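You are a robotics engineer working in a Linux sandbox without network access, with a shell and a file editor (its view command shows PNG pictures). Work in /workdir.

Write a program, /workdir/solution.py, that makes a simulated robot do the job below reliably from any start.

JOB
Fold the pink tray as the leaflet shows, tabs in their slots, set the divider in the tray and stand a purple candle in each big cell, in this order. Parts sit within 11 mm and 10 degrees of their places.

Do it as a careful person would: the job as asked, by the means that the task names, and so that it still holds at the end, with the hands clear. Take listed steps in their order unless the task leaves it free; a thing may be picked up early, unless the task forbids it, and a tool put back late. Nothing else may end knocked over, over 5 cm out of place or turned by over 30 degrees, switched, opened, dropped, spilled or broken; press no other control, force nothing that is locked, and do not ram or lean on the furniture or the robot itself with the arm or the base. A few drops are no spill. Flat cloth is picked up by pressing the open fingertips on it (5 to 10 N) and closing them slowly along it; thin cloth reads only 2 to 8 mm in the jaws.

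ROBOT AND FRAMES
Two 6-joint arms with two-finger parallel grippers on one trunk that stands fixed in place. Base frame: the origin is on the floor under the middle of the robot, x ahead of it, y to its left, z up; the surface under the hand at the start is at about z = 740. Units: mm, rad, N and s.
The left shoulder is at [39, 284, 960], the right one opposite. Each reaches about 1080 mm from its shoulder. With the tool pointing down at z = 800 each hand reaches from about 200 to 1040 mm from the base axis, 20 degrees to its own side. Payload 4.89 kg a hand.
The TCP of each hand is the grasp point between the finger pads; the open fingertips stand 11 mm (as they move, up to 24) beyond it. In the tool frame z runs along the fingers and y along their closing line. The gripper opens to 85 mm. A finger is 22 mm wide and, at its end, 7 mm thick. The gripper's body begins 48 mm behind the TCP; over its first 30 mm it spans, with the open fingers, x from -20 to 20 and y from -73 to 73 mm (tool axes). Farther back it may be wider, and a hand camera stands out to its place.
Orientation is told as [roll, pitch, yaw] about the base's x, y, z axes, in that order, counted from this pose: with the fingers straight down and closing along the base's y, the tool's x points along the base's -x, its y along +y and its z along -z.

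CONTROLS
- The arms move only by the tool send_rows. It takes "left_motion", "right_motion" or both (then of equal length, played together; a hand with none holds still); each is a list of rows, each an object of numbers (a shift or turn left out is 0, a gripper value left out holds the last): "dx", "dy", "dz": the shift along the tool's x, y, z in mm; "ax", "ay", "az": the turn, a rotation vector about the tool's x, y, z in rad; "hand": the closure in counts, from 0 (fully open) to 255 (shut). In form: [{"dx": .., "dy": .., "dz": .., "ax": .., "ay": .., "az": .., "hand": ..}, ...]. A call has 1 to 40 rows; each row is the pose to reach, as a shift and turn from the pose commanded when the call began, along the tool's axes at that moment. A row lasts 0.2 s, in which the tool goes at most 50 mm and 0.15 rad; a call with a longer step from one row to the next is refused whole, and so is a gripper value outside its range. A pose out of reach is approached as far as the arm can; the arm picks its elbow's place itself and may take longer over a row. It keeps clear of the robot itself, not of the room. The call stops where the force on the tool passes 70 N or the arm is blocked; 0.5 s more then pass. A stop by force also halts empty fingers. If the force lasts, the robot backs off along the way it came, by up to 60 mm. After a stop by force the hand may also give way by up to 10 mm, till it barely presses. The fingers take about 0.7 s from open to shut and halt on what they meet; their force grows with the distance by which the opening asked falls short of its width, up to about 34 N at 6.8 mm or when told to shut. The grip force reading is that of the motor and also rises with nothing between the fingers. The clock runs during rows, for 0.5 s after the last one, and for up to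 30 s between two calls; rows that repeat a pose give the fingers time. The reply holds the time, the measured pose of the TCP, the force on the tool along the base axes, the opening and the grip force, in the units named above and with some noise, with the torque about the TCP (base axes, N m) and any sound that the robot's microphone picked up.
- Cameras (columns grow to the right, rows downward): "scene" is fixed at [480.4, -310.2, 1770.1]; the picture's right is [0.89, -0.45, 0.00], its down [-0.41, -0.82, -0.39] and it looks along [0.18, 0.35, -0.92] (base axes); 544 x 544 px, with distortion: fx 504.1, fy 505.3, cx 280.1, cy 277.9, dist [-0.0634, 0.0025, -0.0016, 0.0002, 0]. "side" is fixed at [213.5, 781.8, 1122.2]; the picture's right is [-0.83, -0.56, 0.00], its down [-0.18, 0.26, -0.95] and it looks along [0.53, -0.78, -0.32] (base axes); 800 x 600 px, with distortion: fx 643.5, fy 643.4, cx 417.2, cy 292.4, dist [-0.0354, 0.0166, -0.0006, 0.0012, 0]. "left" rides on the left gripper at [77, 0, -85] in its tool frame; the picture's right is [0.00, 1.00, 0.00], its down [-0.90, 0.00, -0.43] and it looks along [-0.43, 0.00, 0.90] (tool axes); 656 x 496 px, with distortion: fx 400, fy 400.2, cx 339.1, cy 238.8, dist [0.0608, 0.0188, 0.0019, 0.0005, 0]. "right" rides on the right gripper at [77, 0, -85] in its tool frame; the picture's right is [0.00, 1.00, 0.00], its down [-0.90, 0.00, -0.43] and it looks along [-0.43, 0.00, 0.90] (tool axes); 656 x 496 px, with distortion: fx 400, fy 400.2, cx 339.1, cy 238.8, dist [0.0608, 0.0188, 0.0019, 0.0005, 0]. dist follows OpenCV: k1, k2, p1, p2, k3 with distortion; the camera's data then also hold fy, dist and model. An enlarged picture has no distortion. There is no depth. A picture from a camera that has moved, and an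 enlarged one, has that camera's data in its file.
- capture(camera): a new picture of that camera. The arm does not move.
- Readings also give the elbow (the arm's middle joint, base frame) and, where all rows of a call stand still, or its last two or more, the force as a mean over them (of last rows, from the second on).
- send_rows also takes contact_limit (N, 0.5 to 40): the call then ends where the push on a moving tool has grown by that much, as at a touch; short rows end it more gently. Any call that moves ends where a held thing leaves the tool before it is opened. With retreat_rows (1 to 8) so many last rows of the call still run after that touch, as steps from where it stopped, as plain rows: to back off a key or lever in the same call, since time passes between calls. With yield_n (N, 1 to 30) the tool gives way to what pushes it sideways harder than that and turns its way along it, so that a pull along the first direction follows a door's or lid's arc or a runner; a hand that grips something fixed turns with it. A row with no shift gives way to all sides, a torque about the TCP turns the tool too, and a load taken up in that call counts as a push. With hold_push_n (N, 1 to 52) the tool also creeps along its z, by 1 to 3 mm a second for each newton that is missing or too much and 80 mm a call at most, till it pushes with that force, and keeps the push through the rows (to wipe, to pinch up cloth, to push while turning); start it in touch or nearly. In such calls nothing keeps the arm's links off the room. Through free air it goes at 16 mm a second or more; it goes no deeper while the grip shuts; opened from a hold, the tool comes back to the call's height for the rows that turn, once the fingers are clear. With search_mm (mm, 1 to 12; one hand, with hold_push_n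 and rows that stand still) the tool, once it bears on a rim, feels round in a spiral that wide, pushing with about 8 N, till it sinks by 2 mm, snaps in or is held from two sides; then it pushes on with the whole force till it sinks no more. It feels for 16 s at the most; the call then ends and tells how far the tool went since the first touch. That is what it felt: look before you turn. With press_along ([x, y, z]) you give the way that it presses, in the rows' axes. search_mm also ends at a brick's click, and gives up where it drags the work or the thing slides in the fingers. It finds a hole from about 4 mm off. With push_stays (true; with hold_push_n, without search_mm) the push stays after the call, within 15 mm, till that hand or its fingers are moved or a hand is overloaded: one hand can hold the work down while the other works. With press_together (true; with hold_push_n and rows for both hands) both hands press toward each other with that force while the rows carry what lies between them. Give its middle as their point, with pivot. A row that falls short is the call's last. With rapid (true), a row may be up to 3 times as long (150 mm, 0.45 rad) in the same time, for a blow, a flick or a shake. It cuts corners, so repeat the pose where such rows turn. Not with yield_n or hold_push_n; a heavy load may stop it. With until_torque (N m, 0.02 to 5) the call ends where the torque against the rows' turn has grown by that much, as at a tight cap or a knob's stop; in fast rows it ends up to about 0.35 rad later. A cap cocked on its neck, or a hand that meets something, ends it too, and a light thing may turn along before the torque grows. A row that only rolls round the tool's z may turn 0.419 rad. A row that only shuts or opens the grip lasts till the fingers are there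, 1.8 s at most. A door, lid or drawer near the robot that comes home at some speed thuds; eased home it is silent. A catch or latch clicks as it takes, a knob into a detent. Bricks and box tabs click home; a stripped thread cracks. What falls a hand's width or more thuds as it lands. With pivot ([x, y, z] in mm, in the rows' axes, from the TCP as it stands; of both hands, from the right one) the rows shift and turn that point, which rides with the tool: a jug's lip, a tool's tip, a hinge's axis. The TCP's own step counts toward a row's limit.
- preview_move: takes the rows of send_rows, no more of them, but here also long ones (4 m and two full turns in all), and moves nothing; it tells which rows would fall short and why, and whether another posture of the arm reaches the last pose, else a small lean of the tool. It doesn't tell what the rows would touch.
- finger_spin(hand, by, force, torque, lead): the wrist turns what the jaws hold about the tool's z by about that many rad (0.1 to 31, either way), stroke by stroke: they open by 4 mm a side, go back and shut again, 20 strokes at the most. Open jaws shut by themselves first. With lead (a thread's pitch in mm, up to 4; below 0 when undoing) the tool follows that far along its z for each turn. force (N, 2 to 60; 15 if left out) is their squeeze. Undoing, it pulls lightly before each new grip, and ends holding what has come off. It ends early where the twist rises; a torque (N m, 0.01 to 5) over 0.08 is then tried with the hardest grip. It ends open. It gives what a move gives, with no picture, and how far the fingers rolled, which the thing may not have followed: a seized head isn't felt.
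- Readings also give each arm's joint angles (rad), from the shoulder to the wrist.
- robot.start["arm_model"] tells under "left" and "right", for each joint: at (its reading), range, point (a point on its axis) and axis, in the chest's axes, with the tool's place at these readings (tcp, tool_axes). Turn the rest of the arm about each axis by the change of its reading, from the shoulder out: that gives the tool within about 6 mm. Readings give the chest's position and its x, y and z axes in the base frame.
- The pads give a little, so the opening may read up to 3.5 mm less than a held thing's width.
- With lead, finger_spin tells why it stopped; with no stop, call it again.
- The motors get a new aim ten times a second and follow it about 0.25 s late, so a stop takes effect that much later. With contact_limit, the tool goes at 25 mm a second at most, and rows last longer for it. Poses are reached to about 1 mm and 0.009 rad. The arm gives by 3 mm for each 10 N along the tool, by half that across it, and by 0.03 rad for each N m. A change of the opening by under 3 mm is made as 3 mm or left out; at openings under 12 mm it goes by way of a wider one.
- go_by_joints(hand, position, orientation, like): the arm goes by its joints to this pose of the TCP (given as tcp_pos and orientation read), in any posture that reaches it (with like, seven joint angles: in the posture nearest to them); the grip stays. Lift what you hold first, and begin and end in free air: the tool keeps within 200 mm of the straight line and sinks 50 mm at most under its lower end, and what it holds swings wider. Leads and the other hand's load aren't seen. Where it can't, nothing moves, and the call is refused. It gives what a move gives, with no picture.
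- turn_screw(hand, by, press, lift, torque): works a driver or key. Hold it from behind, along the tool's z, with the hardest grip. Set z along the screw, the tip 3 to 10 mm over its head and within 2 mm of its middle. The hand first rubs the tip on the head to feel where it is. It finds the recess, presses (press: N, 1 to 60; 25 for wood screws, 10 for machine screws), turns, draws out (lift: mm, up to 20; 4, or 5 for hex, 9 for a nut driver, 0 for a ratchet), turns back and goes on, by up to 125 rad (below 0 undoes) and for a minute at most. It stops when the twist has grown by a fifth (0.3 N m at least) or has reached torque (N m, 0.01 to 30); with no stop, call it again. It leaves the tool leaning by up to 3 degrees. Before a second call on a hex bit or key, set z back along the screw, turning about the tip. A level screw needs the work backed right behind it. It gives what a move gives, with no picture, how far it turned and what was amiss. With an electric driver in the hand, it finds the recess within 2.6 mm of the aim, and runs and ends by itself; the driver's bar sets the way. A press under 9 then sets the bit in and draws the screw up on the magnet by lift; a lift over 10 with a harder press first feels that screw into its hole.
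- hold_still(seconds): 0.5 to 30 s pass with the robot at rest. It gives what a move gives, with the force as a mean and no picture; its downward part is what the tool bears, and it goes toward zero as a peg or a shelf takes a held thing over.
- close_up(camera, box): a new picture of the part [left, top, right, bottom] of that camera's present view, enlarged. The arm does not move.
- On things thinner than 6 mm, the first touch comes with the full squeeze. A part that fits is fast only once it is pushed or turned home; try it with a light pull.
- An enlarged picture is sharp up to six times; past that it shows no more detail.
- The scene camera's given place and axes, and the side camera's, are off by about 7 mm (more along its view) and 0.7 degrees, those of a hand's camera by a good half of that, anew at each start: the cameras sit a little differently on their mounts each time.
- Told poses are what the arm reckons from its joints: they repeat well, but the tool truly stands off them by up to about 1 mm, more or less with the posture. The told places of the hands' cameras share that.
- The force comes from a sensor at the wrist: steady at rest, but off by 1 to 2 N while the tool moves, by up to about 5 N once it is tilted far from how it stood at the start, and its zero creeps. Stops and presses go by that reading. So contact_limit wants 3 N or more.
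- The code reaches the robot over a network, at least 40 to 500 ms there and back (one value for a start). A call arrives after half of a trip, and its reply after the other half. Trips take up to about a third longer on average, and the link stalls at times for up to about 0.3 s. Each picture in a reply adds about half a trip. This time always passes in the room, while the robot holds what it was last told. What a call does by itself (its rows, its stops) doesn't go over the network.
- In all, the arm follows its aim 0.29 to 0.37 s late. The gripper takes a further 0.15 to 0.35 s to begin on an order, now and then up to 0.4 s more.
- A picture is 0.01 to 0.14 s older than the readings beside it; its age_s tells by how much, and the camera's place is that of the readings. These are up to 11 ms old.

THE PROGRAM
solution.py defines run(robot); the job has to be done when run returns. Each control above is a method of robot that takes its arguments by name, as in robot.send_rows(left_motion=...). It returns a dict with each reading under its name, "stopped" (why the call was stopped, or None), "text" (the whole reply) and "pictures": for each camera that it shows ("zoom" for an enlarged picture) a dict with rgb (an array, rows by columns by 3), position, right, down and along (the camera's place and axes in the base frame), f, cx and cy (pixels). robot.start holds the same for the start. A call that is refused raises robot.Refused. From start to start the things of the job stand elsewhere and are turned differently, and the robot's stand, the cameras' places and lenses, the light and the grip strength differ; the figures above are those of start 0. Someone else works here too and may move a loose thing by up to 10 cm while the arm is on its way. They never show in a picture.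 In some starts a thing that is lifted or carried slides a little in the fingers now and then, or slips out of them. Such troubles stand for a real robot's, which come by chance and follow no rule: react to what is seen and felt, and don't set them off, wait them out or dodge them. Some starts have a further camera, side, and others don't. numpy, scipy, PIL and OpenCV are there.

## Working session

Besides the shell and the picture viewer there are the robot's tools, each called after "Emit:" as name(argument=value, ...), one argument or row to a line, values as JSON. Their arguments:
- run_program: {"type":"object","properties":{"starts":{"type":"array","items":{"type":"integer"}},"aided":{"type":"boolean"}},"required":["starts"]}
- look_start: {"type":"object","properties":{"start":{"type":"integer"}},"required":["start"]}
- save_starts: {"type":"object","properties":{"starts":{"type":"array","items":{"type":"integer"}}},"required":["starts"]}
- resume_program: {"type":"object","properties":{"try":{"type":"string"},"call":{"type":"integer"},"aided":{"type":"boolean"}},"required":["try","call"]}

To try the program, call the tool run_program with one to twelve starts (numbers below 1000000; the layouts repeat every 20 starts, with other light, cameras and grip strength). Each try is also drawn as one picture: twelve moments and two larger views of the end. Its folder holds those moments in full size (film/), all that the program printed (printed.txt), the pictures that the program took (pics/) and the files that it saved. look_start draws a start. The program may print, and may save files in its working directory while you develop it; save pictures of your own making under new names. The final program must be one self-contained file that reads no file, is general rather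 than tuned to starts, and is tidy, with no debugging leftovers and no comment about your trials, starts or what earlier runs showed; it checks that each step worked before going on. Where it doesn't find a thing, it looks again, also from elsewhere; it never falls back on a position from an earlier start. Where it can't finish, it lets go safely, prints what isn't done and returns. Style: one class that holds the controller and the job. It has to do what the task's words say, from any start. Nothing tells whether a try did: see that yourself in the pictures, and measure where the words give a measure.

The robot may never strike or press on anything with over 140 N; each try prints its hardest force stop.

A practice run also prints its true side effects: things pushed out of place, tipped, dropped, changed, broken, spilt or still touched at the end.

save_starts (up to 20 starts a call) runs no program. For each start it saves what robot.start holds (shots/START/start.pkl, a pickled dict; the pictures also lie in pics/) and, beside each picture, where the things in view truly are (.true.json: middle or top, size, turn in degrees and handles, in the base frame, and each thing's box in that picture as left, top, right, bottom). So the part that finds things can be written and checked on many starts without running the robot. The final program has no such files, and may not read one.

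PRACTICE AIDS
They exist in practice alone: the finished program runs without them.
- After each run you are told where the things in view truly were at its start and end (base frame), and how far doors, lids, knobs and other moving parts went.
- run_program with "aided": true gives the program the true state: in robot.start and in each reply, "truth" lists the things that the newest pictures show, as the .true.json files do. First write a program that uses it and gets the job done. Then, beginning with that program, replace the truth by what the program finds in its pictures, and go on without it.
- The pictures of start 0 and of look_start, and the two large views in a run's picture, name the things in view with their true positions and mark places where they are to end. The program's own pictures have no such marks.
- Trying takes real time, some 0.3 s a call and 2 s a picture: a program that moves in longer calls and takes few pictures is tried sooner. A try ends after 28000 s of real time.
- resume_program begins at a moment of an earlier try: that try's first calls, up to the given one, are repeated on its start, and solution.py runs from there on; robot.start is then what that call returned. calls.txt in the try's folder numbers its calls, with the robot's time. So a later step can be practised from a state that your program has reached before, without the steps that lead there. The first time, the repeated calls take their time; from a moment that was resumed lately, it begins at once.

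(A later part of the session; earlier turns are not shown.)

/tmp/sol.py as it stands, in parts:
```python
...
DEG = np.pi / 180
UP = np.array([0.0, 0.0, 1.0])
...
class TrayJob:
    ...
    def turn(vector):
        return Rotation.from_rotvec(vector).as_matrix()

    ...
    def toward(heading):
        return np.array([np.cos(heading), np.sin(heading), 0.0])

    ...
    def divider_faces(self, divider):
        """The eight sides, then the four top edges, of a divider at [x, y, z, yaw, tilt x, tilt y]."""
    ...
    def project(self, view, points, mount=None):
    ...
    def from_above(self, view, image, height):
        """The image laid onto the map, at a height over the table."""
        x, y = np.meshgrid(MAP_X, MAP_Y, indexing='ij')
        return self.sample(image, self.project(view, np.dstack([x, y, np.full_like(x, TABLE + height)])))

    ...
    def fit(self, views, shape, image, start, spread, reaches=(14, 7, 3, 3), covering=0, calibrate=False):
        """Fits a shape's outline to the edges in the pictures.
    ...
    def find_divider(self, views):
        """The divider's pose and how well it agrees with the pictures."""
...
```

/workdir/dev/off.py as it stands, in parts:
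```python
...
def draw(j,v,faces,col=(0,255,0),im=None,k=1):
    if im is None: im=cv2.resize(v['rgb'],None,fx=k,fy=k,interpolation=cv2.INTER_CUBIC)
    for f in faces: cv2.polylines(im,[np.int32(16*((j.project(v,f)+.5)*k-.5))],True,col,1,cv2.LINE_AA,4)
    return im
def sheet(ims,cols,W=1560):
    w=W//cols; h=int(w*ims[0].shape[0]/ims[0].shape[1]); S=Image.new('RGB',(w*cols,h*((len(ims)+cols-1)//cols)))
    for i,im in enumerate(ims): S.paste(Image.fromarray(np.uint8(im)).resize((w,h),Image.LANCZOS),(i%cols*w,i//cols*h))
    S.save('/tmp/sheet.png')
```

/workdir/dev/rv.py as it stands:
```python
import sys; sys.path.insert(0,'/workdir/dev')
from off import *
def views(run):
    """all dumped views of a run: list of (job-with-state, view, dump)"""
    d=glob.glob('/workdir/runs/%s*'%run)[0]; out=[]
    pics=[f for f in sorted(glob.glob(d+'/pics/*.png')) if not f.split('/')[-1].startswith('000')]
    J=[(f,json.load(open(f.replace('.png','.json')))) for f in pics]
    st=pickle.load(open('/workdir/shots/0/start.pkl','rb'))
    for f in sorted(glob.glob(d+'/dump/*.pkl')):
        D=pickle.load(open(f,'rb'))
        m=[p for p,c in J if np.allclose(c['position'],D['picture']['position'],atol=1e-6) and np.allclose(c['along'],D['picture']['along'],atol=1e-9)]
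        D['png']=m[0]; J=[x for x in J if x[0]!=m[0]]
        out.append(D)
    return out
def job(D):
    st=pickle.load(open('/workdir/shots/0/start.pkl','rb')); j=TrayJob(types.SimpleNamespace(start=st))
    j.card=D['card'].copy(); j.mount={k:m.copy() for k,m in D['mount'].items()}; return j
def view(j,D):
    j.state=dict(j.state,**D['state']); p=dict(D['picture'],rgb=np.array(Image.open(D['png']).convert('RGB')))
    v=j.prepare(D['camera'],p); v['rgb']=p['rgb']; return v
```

Emit:
run_program(
  starts=[0,4,13,19],
  aided=true,
)

```text
start 0: the program ran to its end; ended at 72 s after 44 calls; force stops 0; side effects: none; picture: runs/029_start0/film.png
truly, at the start (base frame, mm): pink tray middle [688.0, 191.0, 741.0], turned -152.0 degrees; card divider middle [616.0, -213.0, 762.0], turned 67.0 degrees; blossom candle middle [796.0, -60.0, 773.0], turned -64.0 degrees; blossom candle middle [826.0, -200.0, 766.0], turned -106.0 degrees; blossom candle middle [749.0, -224.0, 773.0], turned 178.0 degrees; pink tray front wall middle [651.0, 261.0, 741.0], turned to -0.0 degrees (shut 90.0, open 0.0); pink tray right outer wall middle [591.0, 140.0, 741.0], turned to 0.0 degrees (shut 90.0, open 0.0); pink tray right front ear middle [556.0, 209.0, 741.0], turned to -0.0 degrees (shut 90.0, open 0.0); pink tray back wall middle [725.0, 121.0, 741.0], turned to -0.0 degrees (shut 90.0, open 0.0); pink tray right wall top middle [569.0, 127.0, 741.0], turned to -0.0 degrees (shut 90.0, open 0.0); pink tray right back ear middle [630.0, 72.0, 741.0], turned to -0.0 degrees (shut 90.0, open 0.0); pink tray right inner wall middle [546.0, 116.0, 741.0], turned to -0.0 degrees (shut 90.0, open 0.0); pink tray left outer wall middle [785.0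, 242.0, 741.0], turned to 0.0 degrees (shut 90.0, open 0.0); pink tray left front ear middle [746.0, 310.0, 741.0], turned to -0.0 degrees (shut 90.0, open 0.0); candle board middle [697.0, -131.0, 746.0], turned -89.0 degrees; pink tray left wall top middle [807.0, 255.0, 741.0], turned to -0.0 degrees (shut 90.0, open 0.0)
truly, at the end (base frame, mm): pink tray middle [688.0, 191.0, 741.0], turned -152.0 degrees; card divider middle [616.0, -213.0, 762.0], turned 67.0 degrees; blossom candle middle [796.0, -60.0, 773.0], turned -64.0 degrees; blossom candle middle [826.0, -200.0, 766.0], turned -106.0 degrees; blossom candle middle [749.0, -224.0, 773.0], turned 178.0 degrees; candle board middle [697.0, -131.0, 746.0], turned -89.0 degrees; pink tray right back ear middle [630.0, 72.0, 741.0], turned to -0.0 degrees (shut 90.0, open 0.0); pink tray back wall middle [725.0, 121.0, 741.0], turned to -0.0 degrees (shut 90.0, open 0.0); pink tray right front ear middle [556.0, 209.0, 741.0], turned to -0.0 degrees (shut 90.0, open 0.0); pink tray front wall middle [651.0, 261.0, 741.0], turned to -0.0 degrees (shut 90.0, open 0.0); pink tray right inner wall middle [546.0, 116.0, 741.0], turned to -0.0 degrees (shut 90.0, open 0.0); pink tray right wall top middle [569.0, 127.0, 741.0], turned to -0.0 degrees (shut 90.0, open 0.0); pink tray right outer wall middle [591.0, 140.0, 741.0], turned to 0.0 degrees (shut 90.0, open 0.0); pink tray left back ear middle [820.0, 173.0, 741.0], turned to 0.0 degrees (shut 90.0, open 0.0)
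truly, parts that move: pink tray front wall turns from 90 (shut) to 0 (open) degrees: -0 at the start, -0 to -0 on the way, -0 at the end; pink tray right outer wall turns from 90 (shut) to 0 (open) degrees: 0 at the start, 0 to 0 on the way, 0 at the end; pink tray right front ear turns from 90 (shut) to 0 (open) degrees: -0 at the start, -0 to -0 on the way, -0 at the end; pink tray back wall turns from 90 (shut) to 0 (open) degrees: -0 at the start, -0 to -0 on the way, -0 at the end; pink tray right wall top turns from 90 (shut) to 0 (open) degrees: -0 at the start, -0 to -0 on the way, -0 at the end; pink tray right back ear turns from 90 (shut) to 0 (open) degrees: -0 at the start, -0 to -0 on the way, -0 at the end; pink tray right inner wall turns from 90 (shut) to 0 (open) degrees: -0 at the start, -0 to -0 on the way, -0 at the end; pink tray left outer wall turns from 90 (shut) to 0 (open) degrees: 0 at the start, 0 to 0 on the way, 0 at the end
   5 survey [685.7 188.3] 28.4  div [ 619.3 -213.1  750.9] [67.4 -1.   1.6] edge 488.0 goal [605. 115.   0.] fault -10
  32 calib 4 [688.5 191.2] 27.94 [-2.5  1.7 -3.8] [0.2 0.1 0.3] sh0.91 @688,191,741/-152

start 4: the program crashed; ended at 11 s after 11 calls; force stops 0; side effects: none; picture: runs/029_start4/film.png
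truly, at the start (base frame, mm): pink tray middle [633.0, 324.0, 741.0], turned 41.0 degrees; card divider middle [579.0, -103.0, 762.0], turned -40.0 degrees; blossom candle middle [708.0, 13.0, 773.0], turned -38.0 degrees; blossom candle middle [808.0, 4.0, 759.0], turned -80.0 degrees; blossom candle middle [738.0, -148.0, 759.0], turned -175.0 degrees; pink tray back wall middle [581.0, 384.0, 741.0], turned to -0.0 degrees (shut 90.0, open 0.0); pink tray right back ear middle [663.0, 453.0, 741.0], turned to -0.0 degrees (shut 90.0, open 0.0); pink tray right outer wall middle [716.0, 396.0, 741.0], turned to 0.0 degrees (shut 90.0, open 0.0); pink tray left back ear middle [501.0, 312.0, 741.0], turned to 0.0 degrees (shut 90.0, open 0.0); pink tray right wall top middle [735.0, 413.0, 741.0], turned to -0.0 degrees (shut 90.0, open 0.0); pink tray front wall middle [685.0, 264.0, 741.0], turned to -0.0 degrees (shut 90.0, open 0.0); pink tray left outer wall middle [550.0, 252.0, 741.0], turned to 0.0 degrees (shut 90.0, open 0.0); pink tray right inner wall middle [754.0, 429.0, 741.0], turned to -0.0 degrees (shut 90.0, open 0.0); pink tray right front ear middle [765.0, 336.0, 741.0], turned to -0.0 degrees (shut 90.0, open 0.0); pink tray left wall top middle [531.0, 235.0, 741.0], turned to -0.0 degrees (shut 90.0, open 0.0); pink tray left front ear middle [603.0, 195.0, 741.0], turned to -0.0 degrees (shut 90.0, open 0.0)
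truly, at the end (base frame, mm): pink tray middle [633.0, 324.0, 741.0], turned 41.0 degrees; card divider middle [579.0, -103.0, 762.0], turned -40.0 degrees; blossom candle middle [708.0, 13.0, 773.0], turned -38.0 degrees; blossom candle middle [808.0, 4.0, 759.0], turned -80.0 degrees; blossom candle middle [738.0, -148.0, 759.0], turned -175.0 degrees; candle board middle [662.0, -20.0, 746.0], turned -85.0 degrees
truly, parts that move: pink tray back wall turns from 90 (shut) to 0 (open) degrees: -0 at the start, -0 to -0 on the way, -0 at the end; pink tray right back ear turns from 90 (shut) to 0 (open) degrees: -0 at the start, -0 to -0 on the way, -0 at the end; pink tray right outer wall turns from 90 (shut) to 0 (open) degrees: 0 at the start, 0 to 0 on the way, 0 at the end; pink tray left back ear turns from 90 (shut) to 0 (open) degrees: 0 at the start, 0 to 0 on the way, 0 at the end; pink tray right wall top turns from 90 (shut) to 0 (open) degrees: -0 at the start, -0 to -0 on the way, -0 at the end; pink tray front wall turns from 90 (shut) to 0 (open) degrees: -0 at the start, -0 to -0 on the way, -0 at the end; pink tray left outer wall turns from 90 (shut) to 0 (open) degrees: 0 at the start, 0 to 0 on the way, 0 at the end; pink tray right inner wall turns from 90 (shut) to 0 (open) degrees: -0 at the start, -0 to -0 on the way, -0 at the end
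   4 survey [634.4 322.2] 40.3  div [574.7 -97.1 768.9] [-39.5  -1.7   2.3] edge 436.0 goal [585. 230.   0.] fault -10
  11 calib 0 [634.4 322.2] 40.34 [0. 0. 0.] [0. 0. 0.] sh0.00 @633,324,741/41
Traceback (most recent call last):
  File "solution.py", line 884, in run
    j.calibrate('right')
    ~~~~~~~~~~~^^^^^^^^^
  File "solution.py", line 635, in calibrate
    self.track_card(views[-1:])
    ~~~~~~~~~~~~~~~^^^^^^^^^^^^
  File "solution.py", line 855, in track_card
    r=super().track_card(views); s.log('card',''.join(v['camera'][0] for v in views),s.cs(),'sh%.2f'%r,s.tr()); return r
  File "solution.py", line 490, in track_card
    other = self.find_card(views)
  File "solution.py", line 481, in find_card
    self.card[:3] = self.search_card(views)
                    ~~~~~~~~~~~~~~~~^^^^^^^
  File "solution.py", line 434, in search_card
    eye = self.eye(views[0])[0]
                   ~~~~~^^^
IndexError: list index out of range

start 13: the program ran to its end; ended at 49 s after 38 calls; force stops 0; side effects: none; picture: runs/029_start13/film.png
truly, at the start (base frame, mm): pink tray middle [698.0, 264.0, 741.0], turned -85.0 degrees; card divider middle [577.0, -66.0, 762.0], turned 43.0 degrees; blossom candle middle [751.0, -76.0, 773.0], turned 26.0 degrees; blossom candle middle [690.0, -183.0, 773.0], turned -40.0 degrees; blossom candle middle [807.0, -199.0, 759.0], turned -103.0 degrees; pink tray front wall middle [619.0, 256.0, 741.0], turned to -0.0 degrees (shut 90.0, open 0.0); pink tray back wall middle [777.0, 271.0, 741.0], turned to -0.0 degrees (shut 90.0, open 0.0); pink tray left outer wall middle [688.0, 373.0, 741.0], turned to 0.0 degrees (shut 90.0, open 0.0); pink tray right outer wall middle [708.0, 155.0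, 741.0], turned to 0.0 degrees (shut 90.0, open 0.0); pink tray left front ear middle [610.0, 364.0, 741.0], turned to -0.0 degrees (shut 90.0, open 0.0); pink tray right front ear middle [631.0, 149.0, 741.0], turned to -0.0 degrees (shut 90.0, open 0.0); pink tray left wall top middle [685.0, 399.0, 741.0], turned to -0.0 degrees (shut 90.0, open 0.0); pink tray right wall top middle [711.0, 129.0, 741.0], turned to -0.0 degrees (shut 90.0, open 0.0); pink tray left back ear middle [766.0, 378.0, 741.0], turned to 0.0 degrees (shut 90.0, open 0.0); pink tray right back ear middle [786.0, 164.0, 741.0], turned to -0.0 degrees (shut 90.0, open 0.0); candle board middle [684.0, -103.0, 746.0], turned -103.0 degrees
truly, at the end (base frame, mm): pink tray middle [698.0, 264.0, 741.0], turned -85.0 degrees; card divider middle [577.0, -66.0, 762.0], turned 43.0 degrees; blossom candle middle [751.0, -76.0, 773.0], turned 26.0 degrees; blossom candle middle [690.0, -183.0, 773.0], turned -40.0 degrees; blossom candle middle [807.0, -199.0, 759.0], turned -103.0 degrees; candle board middle [684.0, -103.0, 746.0], turned -103.0 degrees; pink tray right inner wall middle [713.0, 104.0, 741.0], turned to -0.0 degrees (shut 90.0, open 0.0); pink tray right wall top middle [711.0, 129.0, 741.0], turned to -0.0 degrees (shut 90.0, open 0.0); pink tray left front ear middle [610.0, 364.0, 741.0], turned to -0.0 degrees (shut 90.0, open 0.0); pink tray right back ear middle [786.0, 164.0, 741.0], turned to -0.0 degrees (shut 90.0, open 0.0); pink tray right outer wall middle [708.0, 155.0, 741.0], turned to 0.0 degrees (shut 90.0, open 0.0); pink tray left inner wall middle [683.0, 424.0, 741.0], turned to -0.0 degrees (shut 90.0, open 0.0); pink tray left wall top middle [685.0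, 399.0, 741.0], turned to -0.0 degrees (shut 90.0, open 0.0); pink tray right front ear middle [631.0, 149.0, 741.0], turned to -0.0 degrees (shut 90.0, open 0.0); pink tray left outer wall middle [688.0, 373.0, 741.0], turned to 0.0 degrees (shut 90.0, open 0.0)
truly, parts that move: pink tray front wall turns from 90 (shut) to 0 (open) degrees: -0 at the start, -0 to -0 on the way, -0 at the end; pink tray back wall turns from 90 (shut) to 0 (open) degrees: -0 at the start, -0 to -0 on the way, -0 at the end; pink tray left outer wall turns from 90 (shut) to 0 (open) degrees: 0 at the start, 0 to 0 on the way, 0 at the end; pink tray right outer wall turns from 90 (shut) to 0 (open) degrees: 0 at the start, 0 to 0 on the way, 0 at the end; pink tray left front ear turns from 90 (shut) to 0 (open) degrees: -0 at the start, -0 to -0 on the way, -0 at the end; pink tray right front ear turns from 90 (shut) to 0 (open) degrees: -0 at the start, -0 to -0 on the way, -0 at the end; pink tray left wall top turns from 90 (shut) to 0 (open) degrees: -0 at the start, -0 to -0 on the way, -0 at the end; pink tray right wall top turns from 90 (shut) to 0 (open) degrees: -0 at the start, -0 to -0 on the way, -0 at the end
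   5 survey [696.1 258.5] -84.7  div [576.1 -63.3 752.4] [42.9  1.6 -2. ] edge 438.0 goal [575. 160.   0.] fault -10
  15 calib 1 [692.5 265.7] -84.40 [-0.2  2.7 -1.9] [0.8 0.1 0.1] sh0.95 @698,264,741/-85

start 19: the program ran to its end; ended at 75 s after 44 calls; force stops 0; side effects: none; picture: runs/029_start19/film.png
truly, at the start (base frame, mm): pink tray middle [626.0, 205.0, 741.0], turned 107.0 degrees; card divider middle [562.0, -24.0, 759.0], turned 104.0 degrees; blossom candle middle [783.0, 14.0, 759.0], turned 170.0 degrees; blossom candle middle [736.0, -128.0, 773.0], turned -69.0 degrees; blossom candle middle [775.0, -198.0, 773.0], turned -71.0 degrees; pink tray right outer wall middle [594.0, 310.0, 741.0], turned to 0.0 degrees (shut 90.0, open 0.0); pink tray right front ear middle [669.0, 331.0, 741.0], turned to -0.0 degrees (shut 90.0, open 0.0); pink tray right wall top middle [587.0, 334.0, 741.0], turned to -0.0 degrees (shut 90.0, open 0.0); pink tray front wall middle [702.0, 228.0, 741.0], turned to -0.0 degrees (shut 90.0, open 0.0); pink tray right inner wall middle [579.0, 359.0, 741.0], turned to -0.0 degrees (shut 90.0, open 0.0); pink tray right back ear middle [520.0, 285.0, 741.0], turned to -0.0 degrees (shut 90.0, open 0.0); pink tray back wall middle [550.0, 182.0, 741.0], turned to -0.0 degrees (shut 90.0, open 0.0); pink tray left outer wall middle [658.0, 100.0, 741.0], turned to 0.0 degrees (shut 90.0, open 0.0); pink tray left front ear middle [732.0, 125.0, 741.0], turned to -0.0 degrees (shut 90.0, open 0.0); candle board middle [666.0, -129.0, 746.0], turned -89.0 degrees; pink tray left wall top middle [666.0, 75.0, 741.0], turned to -0.0 degrees (shut 90.0, open 0.0)
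truly, at the end (base frame, mm): pink tray middle [626.0, 205.0, 741.0], turned 107.0 degrees; card divider middle [562.0, -24.0, 759.0], turned 104.0 degrees; blossom candle middle [783.0, 14.0, 759.0], turned 170.0 degrees; blossom candle middle [736.0, -128.0, 773.0], turned -69.0 degrees; blossom candle middle [775.0, -198.0, 773.0], turned -71.0 degrees; candle board middle [666.0, -129.0, 746.0], turned -89.0 degrees; pink tray left inner wall middle [673.0, 51.0, 741.0], turned to -0.0 degrees (shut 90.0, open 0.0); pink tray left wall top middle [666.0, 75.0, 741.0], turned to -0.0 degrees (shut 90.0, open 0.0); pink tray right inner wall middle [579.0, 359.0, 741.0], turned to -0.0 degrees (shut 90.0, open 0.0); pink tray left outer wall middle [658.0, 100.0, 741.0], turned to 0.0 degrees (shut 90.0, open 0.0); pink tray right wall top middle [587.0, 334.0, 741.0], turned to -0.0 degrees (shut 90.0, open 0.0); pink tray right back ear middle [520.0, 285.0, 741.0], turned to -0.0 degrees (shut 90.0, open 0.0); pink tray left front ear middle [732.0, 125.0, 741.0], turned to -0.0 degrees (shut 90.0, open 0.0); pink tray left back ear middle [583.0, 79.0, 741.0], turned to 0.0 degrees (shut 90.0, open 0.0); pink tray right outer wall middle [594.0, 310.0, 741.0], turned to 0.0 degrees (shut 90.0, open 0.0); tray leaflet middle [954.0, 131.0, 873.0], turned -89.0 degrees
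truly, parts that move: pink tray right outer wall turns from 90 (shut) to 0 (open) degrees: 0 at the start, 0 to 0 on the way, 0 at the end; pink tray right front ear turns from 90 (shut) to 0 (open) degrees: -0 at the start, -0 to -0 on the way, -0 at the end; pink tray right wall top turns from 90 (shut) to 0 (open) degrees: -0 at the start, -0 to -0 on the way, -0 at the end; pink tray front wall turns from 90 (shut) to 0 (open) degrees: -0 at the start, -0 to -0 on the way, -0 at the end; pink tray right inner wall turns from 90 (shut) to 0 (open) degrees: -0 at the start, -0 to -0 on the way, -0 at the end; pink tray right back ear turns from 90 (shut) to 0 (open) degrees: -0 at the start, -0 to -0 on the way, -0 at the end; pink tray back wall turns from 90 (shut) to 0 (open) degrees: -0 at the start, -0 to -0 on the way, -0 at the end; pink tray left outer wall turns from 90 (shut) to 0 (open) degrees: 0 at the start, 0 to 0 on the way, 0 at the end
   6 survey [623.2 205.9] -73.5  div [554.6 -25.3 758.4] [-76.5  -6.3  -1. ] edge 432.0 goal [610. 185.   0.] fault -10
  32 calib 4 [626.9 204.5] -73.71 [0.1 6.9 2.7] [-0.  -0.1  0.1] sh0.86 @626,205,741/107
```

```bash
cd /workdir; for d in runs/029_*; do echo $d $(stat -c %y $d/dump/001.pkl | cut -c12-19) $(stat -c %y $(ls $d/dump/* | tail -1)| cut -c12-19) $(ls $d/dump | wc -l); done
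cat > /tmp/a.py <<'E'
import sys; sys.path.insert(0,'/workdir/dev')
from rv import *
ims=[]
for r in ('029_start0','029_start13','029_start19'):
    for D in views(r)[8 if r!='029_start13' else 5:]:
        j=job(D); v=view(j,D)
        im=v['rgb'][238-110:238+110,339-110:339+110]
        ims.append(im)
sheet(ims,8)
E
python /tmp/a.py
```

```text
runs/029_start0 15:43:28 15:45:08 16
runs/029_start13 15:43:27 15:44:43 13
runs/029_start19 15:43:28 15:45:11 16
runs/029_start4 15:43:27 15:43:35 4
```

View /tmp/sheet.png

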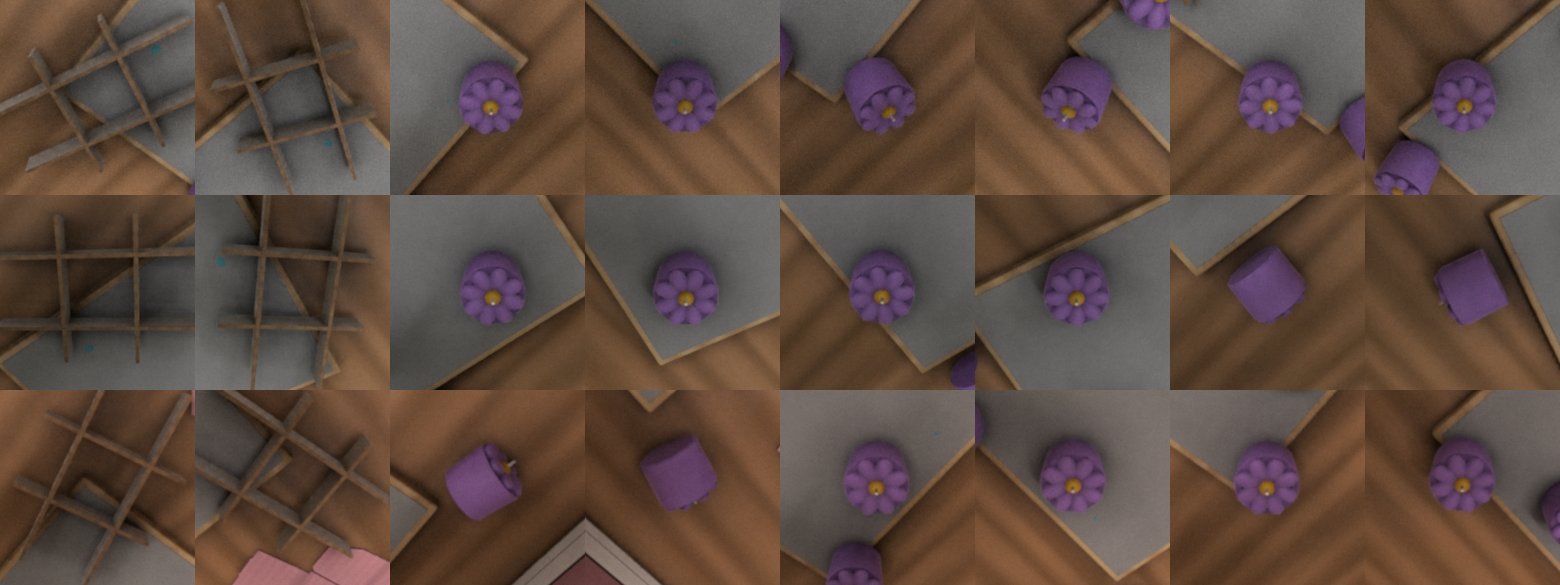

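```bash
cd /workdir; cat > /tmp/a.py <<'E'
import sys; sys.path.insert(0,'/workdir/dev')
from rv import *
ims=[];ch=[]
for r,ks in (('029_start0',(10,12,13)),('029_start13',(11,12)),('029_start19',(10,11))):
    V=views(r)
    for k in ks:
        D=V[k]; j=job(D); v=view(j,D)
        s=np.s_[238-65:238+65,339-65:339+65]
        ims.append(np.clip(v['rgb'][s]*1.5,0,255))
        ch.append(np.dstack([np.nan_to_num(v['purple'][s])*255,v['yellow'][s]*255,v['pink'][s]*255]))
sheet(ims+ch,7)
E
python /tmp/a.py
```

```text
(no output)
```

View /tmp/sheet.png

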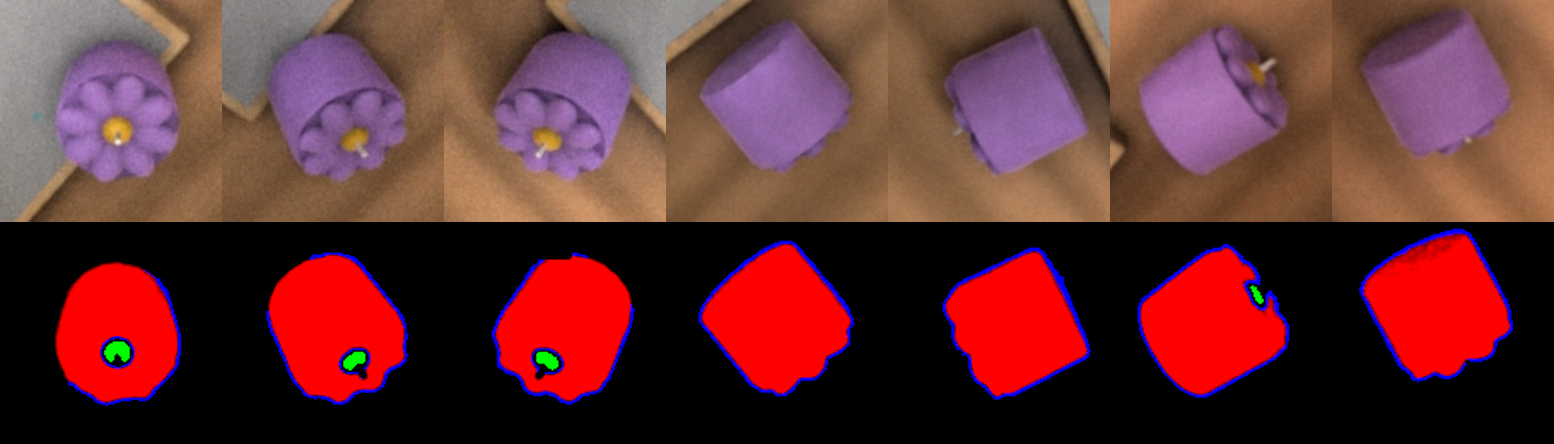

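```bash
cd /workdir; cat > /tmp/a.py <<'E'
import sys; sys.path.insert(0,'/workdir/dev')
from rv import *
def faces(j,c,prof):
    t=np.arange(20)*2*np.pi/20; R=j.turn([c[3],c[4],0])
    rings=[c[:3]+np.c_[r*np.cos(t),r*np.sin(t),np.full(20,h)]@R.T for h,r in prof]
    return [rings[0],rings[-1]]+[np.array([a[k-1],a[k],b[k],b[k-1]]) for a,b in zip(rings,rings[1:]) for k in range(20)]
for r,ks in (('029_start0',((10,0,0),(12,29,0),(14,0,0))),('029_start13',((11,88,-10),)),('029_start19',((10,88,-100),(12,0,0),(14,0,0)))):
    V=views(r)
    for k,tilt,h in ks:
        j=job(V[k]); vs=[view(j,D) for D in V[k:k+2]]
        T=min([t for t in V[k]['truth'] if t['name']=='blossom candle'],key=lambda t:np.linalg.norm(j.project(vs[0],np.array(t['centre']))-[339,238]))
        best=None
        for h in np.arange(0,360,45)*DEG if tilt else [0]:
            g=np.r_[T['centre'],(tilt*DEG*np.cross(UP,j.toward(h)))[:2],19,13,20,18.5,16.5]
            t0=time.time()
            val,sh=j.fit(vs,lambda c:faces(j,c,[(-20,c[5]),(c[6],c[7]),(c[8],c[9])]),'purple',g,[2,2,2,.3,.3,.5,1,.5,1,1],(8,4,3,3))
            if best is None or sh>best[1]: best=(val,sh)
        val,sh=best
        print(r,k,T['tilt'],val[:3]-T['centre'],'tilt %.1f h %.0f'%(np.hypot(*val[3:5])/DEG,np.arctan2(-val[3],val[4])/DEG),val[5:],'%.2f'%sh,'%.2fs'%(time.time()-t0))
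E
python /tmp/a.py
```

```text
029_start0 10 0 [ 0.3 -0.3  1.8] tilt 0.6 h -61 [18.2  7.2 19.5 10.1 18.1] 0.97 0.18s
029_start0 12 29 [ 0.3 -0.1  1. ] tilt 27.8 h 1 [18.3  7.9 19.4 11.9 17.1] 0.89 0.23s
029_start0 14 0 [ 0.2 -0.3  1.6] tilt 0.7 h -61 [18.4  7.  19.6 11.9 17.1] 0.95 0.17s
029_start13 11 88 [-7.9  3.5 -8.3] tilt 90.3 h 168 [19.5 -7.3 20.1 12.6 18.9] 0.73 0.20s
029_start19 10 88 [0.8 0.6 1.9] tilt 86.6 h 76 [18.   5.5 19.1 10.9 17.6] 0.94 0.21s
029_start19 12 0 [-0.  -0.5  2.3] tilt 0.4 h -120 [18.5  6.5 19.6  7.5 19.2] 0.97 0.17s
029_start19 14 0 [ 0.3 -0.8  2. ] tilt 0.3 h 101 [18.4  6.9 19.5  9.2 18.4] 0.95 0.17s
```

```bash
cd /workdir; cat >> /tmp/a.py <<'E'
print()
for r,k in (('029_start0',8),('029_start19',8)):
    V=views(r); j=job(V[k]); vs=[view(j,D) for D in V[k:k+2]]
    T=[t for t in V[k]['truth'] if t['name']=='card divider'][0]
    d,sh=j.find_divider(vs); print(r,T['centre'],T['yaw'],T['tilt'],d[:3],d[3:]/DEG,'%.2f'%sh, j.mount['right'][:3],j.mount['right'][3:]/DEG)
    ims=[]
    for v in vs:
        im=draw(j,v,j.divider_faces(d)[8:],k=3)[(238-130)*3:(238+110)*3,(339-130)*3:(339+130)*3]; ims.append(im)
        ims.append(np.dstack([np.nan_to_num(v['not wood'])*255]*3)[238-130:238+110,339-130:339+130])
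sheet(ims,4)
for r,ks in (('029_start0',(10,12,14)),('029_start19',(10,12,14))):
    V=views(r)
    for k in ks:
        j=job(V[k]); vs=[view(j,D) for D in V[k:k+2]]
        T=min([t for t in V[k]['truth'] if t['name']=='blossom candle'],key=lambda t:np.linalg.norm(j.project(vs[0],np.array(t['centre']))-[339,238]))
        P=[]
        for v in vs:
            yy,xx=np.nonzero(v['yellow'][190:290,290:390]); P.append([xx.mean()+290,yy.mean()+190] if len(xx) else None)
        if None in P: continue
        s=least_squares(lambda p:np.concatenate([j.project(v,p)-q for v,q in zip(vs,P)]),np.array(T['centre'],float))
        print(r,k,s.x-T['centre'],s.fun)
E
python /tmp/a.py | tail -8
```

```text
029_start0 [616.0, -213.0, 762.0] 67.0 0 [ 617.5 -212.9  760.8] [66.8  0.3  1.8] 0.58 [-2.5  1.7 -3.8] [0.2 0.1 0.3]
029_start19 [562.0, -24.0, 759.0] 104.0 7 [563.6 -23.7 757. ] [-77.2  -8.4  -1.6] 0.45 [0.1 6.9 2.7] [-0.  -0.1  0.1]
029_start0 10 [ 0.6 -0.2 12.1] [ 0.3  0.3  0.3 -0.3]
029_start0 12 [ 5.9  0.1 11.2] [ 0.6  0.5  0.6 -0.6]
029_start0 14 [ 0.2 -0.2 11.6] [ 0.4  0.3  0.3 -0.3]
029_start19 12 [ 0.  -0.4 12.1] [ 0.  0.  0. -0.]
029_start19 14 [ 0.6 -0.8 11.9] [-0. -0. -0.  0.]
```

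View /tmp/sheet.png

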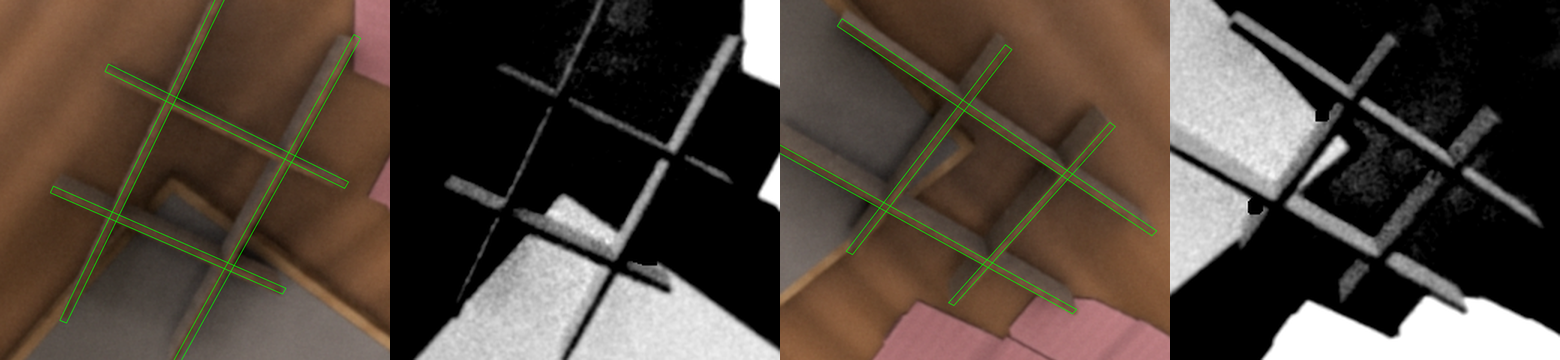

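```bash
cd /workdir; ls -d runs/02[0-4]*; cat > /tmp/a.py <<'E'
import sys; sys.path.insert(0,'/workdir/dev')
from rv import *
ims=[]
for r in ('029_start0','029_start4','029_start13','029_start19','023_start14','024_start17'):
    V=views(r)[:4]; j=job(V[0]); vs=[view(j,D) for D in V]
    free=np.any([j.from_above(v,v['wood'],0)>.5 for v in vs],axis=0)
    seen=np.any([np.isfinite(j.from_above(v,v['not wood'],0)) for v in vs],axis=0)
    import warnings; warnings.simplefilter('ignore')
    rgb=np.nan_to_num(np.nanmedian([np.dstack([j.from_above(v,np.where(np.isfinite(v['not wood']),v['rgb'][...,k],np.nan),0) for k in range(3)]) for v in vs],axis=0))
    rgb[free]=rgb[free]*.3+[0,90,0]
    rgb[~seen]=[0,0,120]
    ims.append(rgb[::-1,::-1][:,60:])
sheet(ims,3)
E
python /tmp/a.py
```

```text
runs/020_start17
runs/021_start17
runs/022_start17
runs/023_start14
runs/023_start19
runs/024_start17Traceback (most recent call last):
  File "/tmp/a.py", line 5, in <module>
    V=views(r)[:4]; j=job(V[0]); vs=[view(j,D) for D in V]
                          ~^^^
IndexError: list index out of range
```

View /tmp/sheet.png

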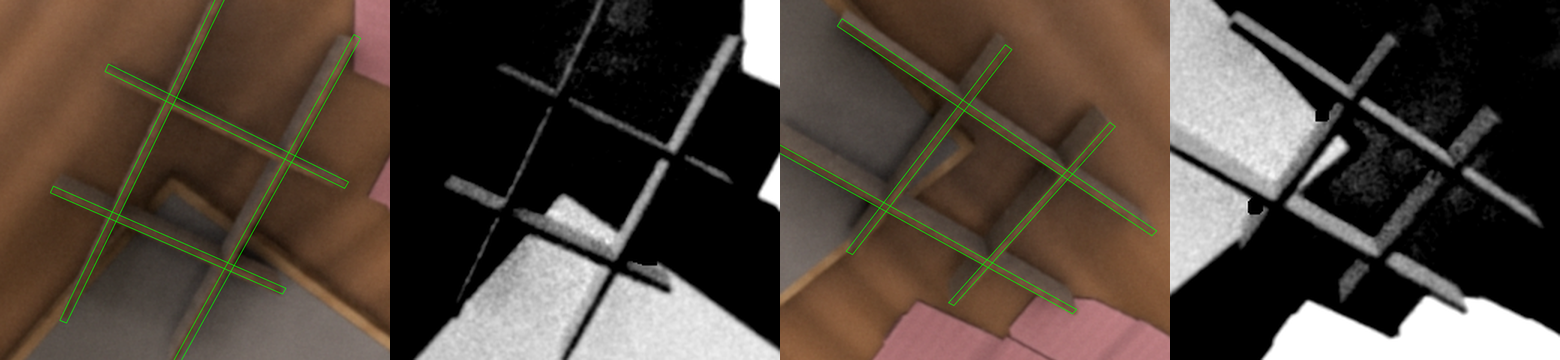

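```bash
cd /workdir; sed -i "s/,'023_start14','024_start17'/,'024_start17'/" /tmp/a.py; python /tmp/a.py
```

```text
(no output)
```

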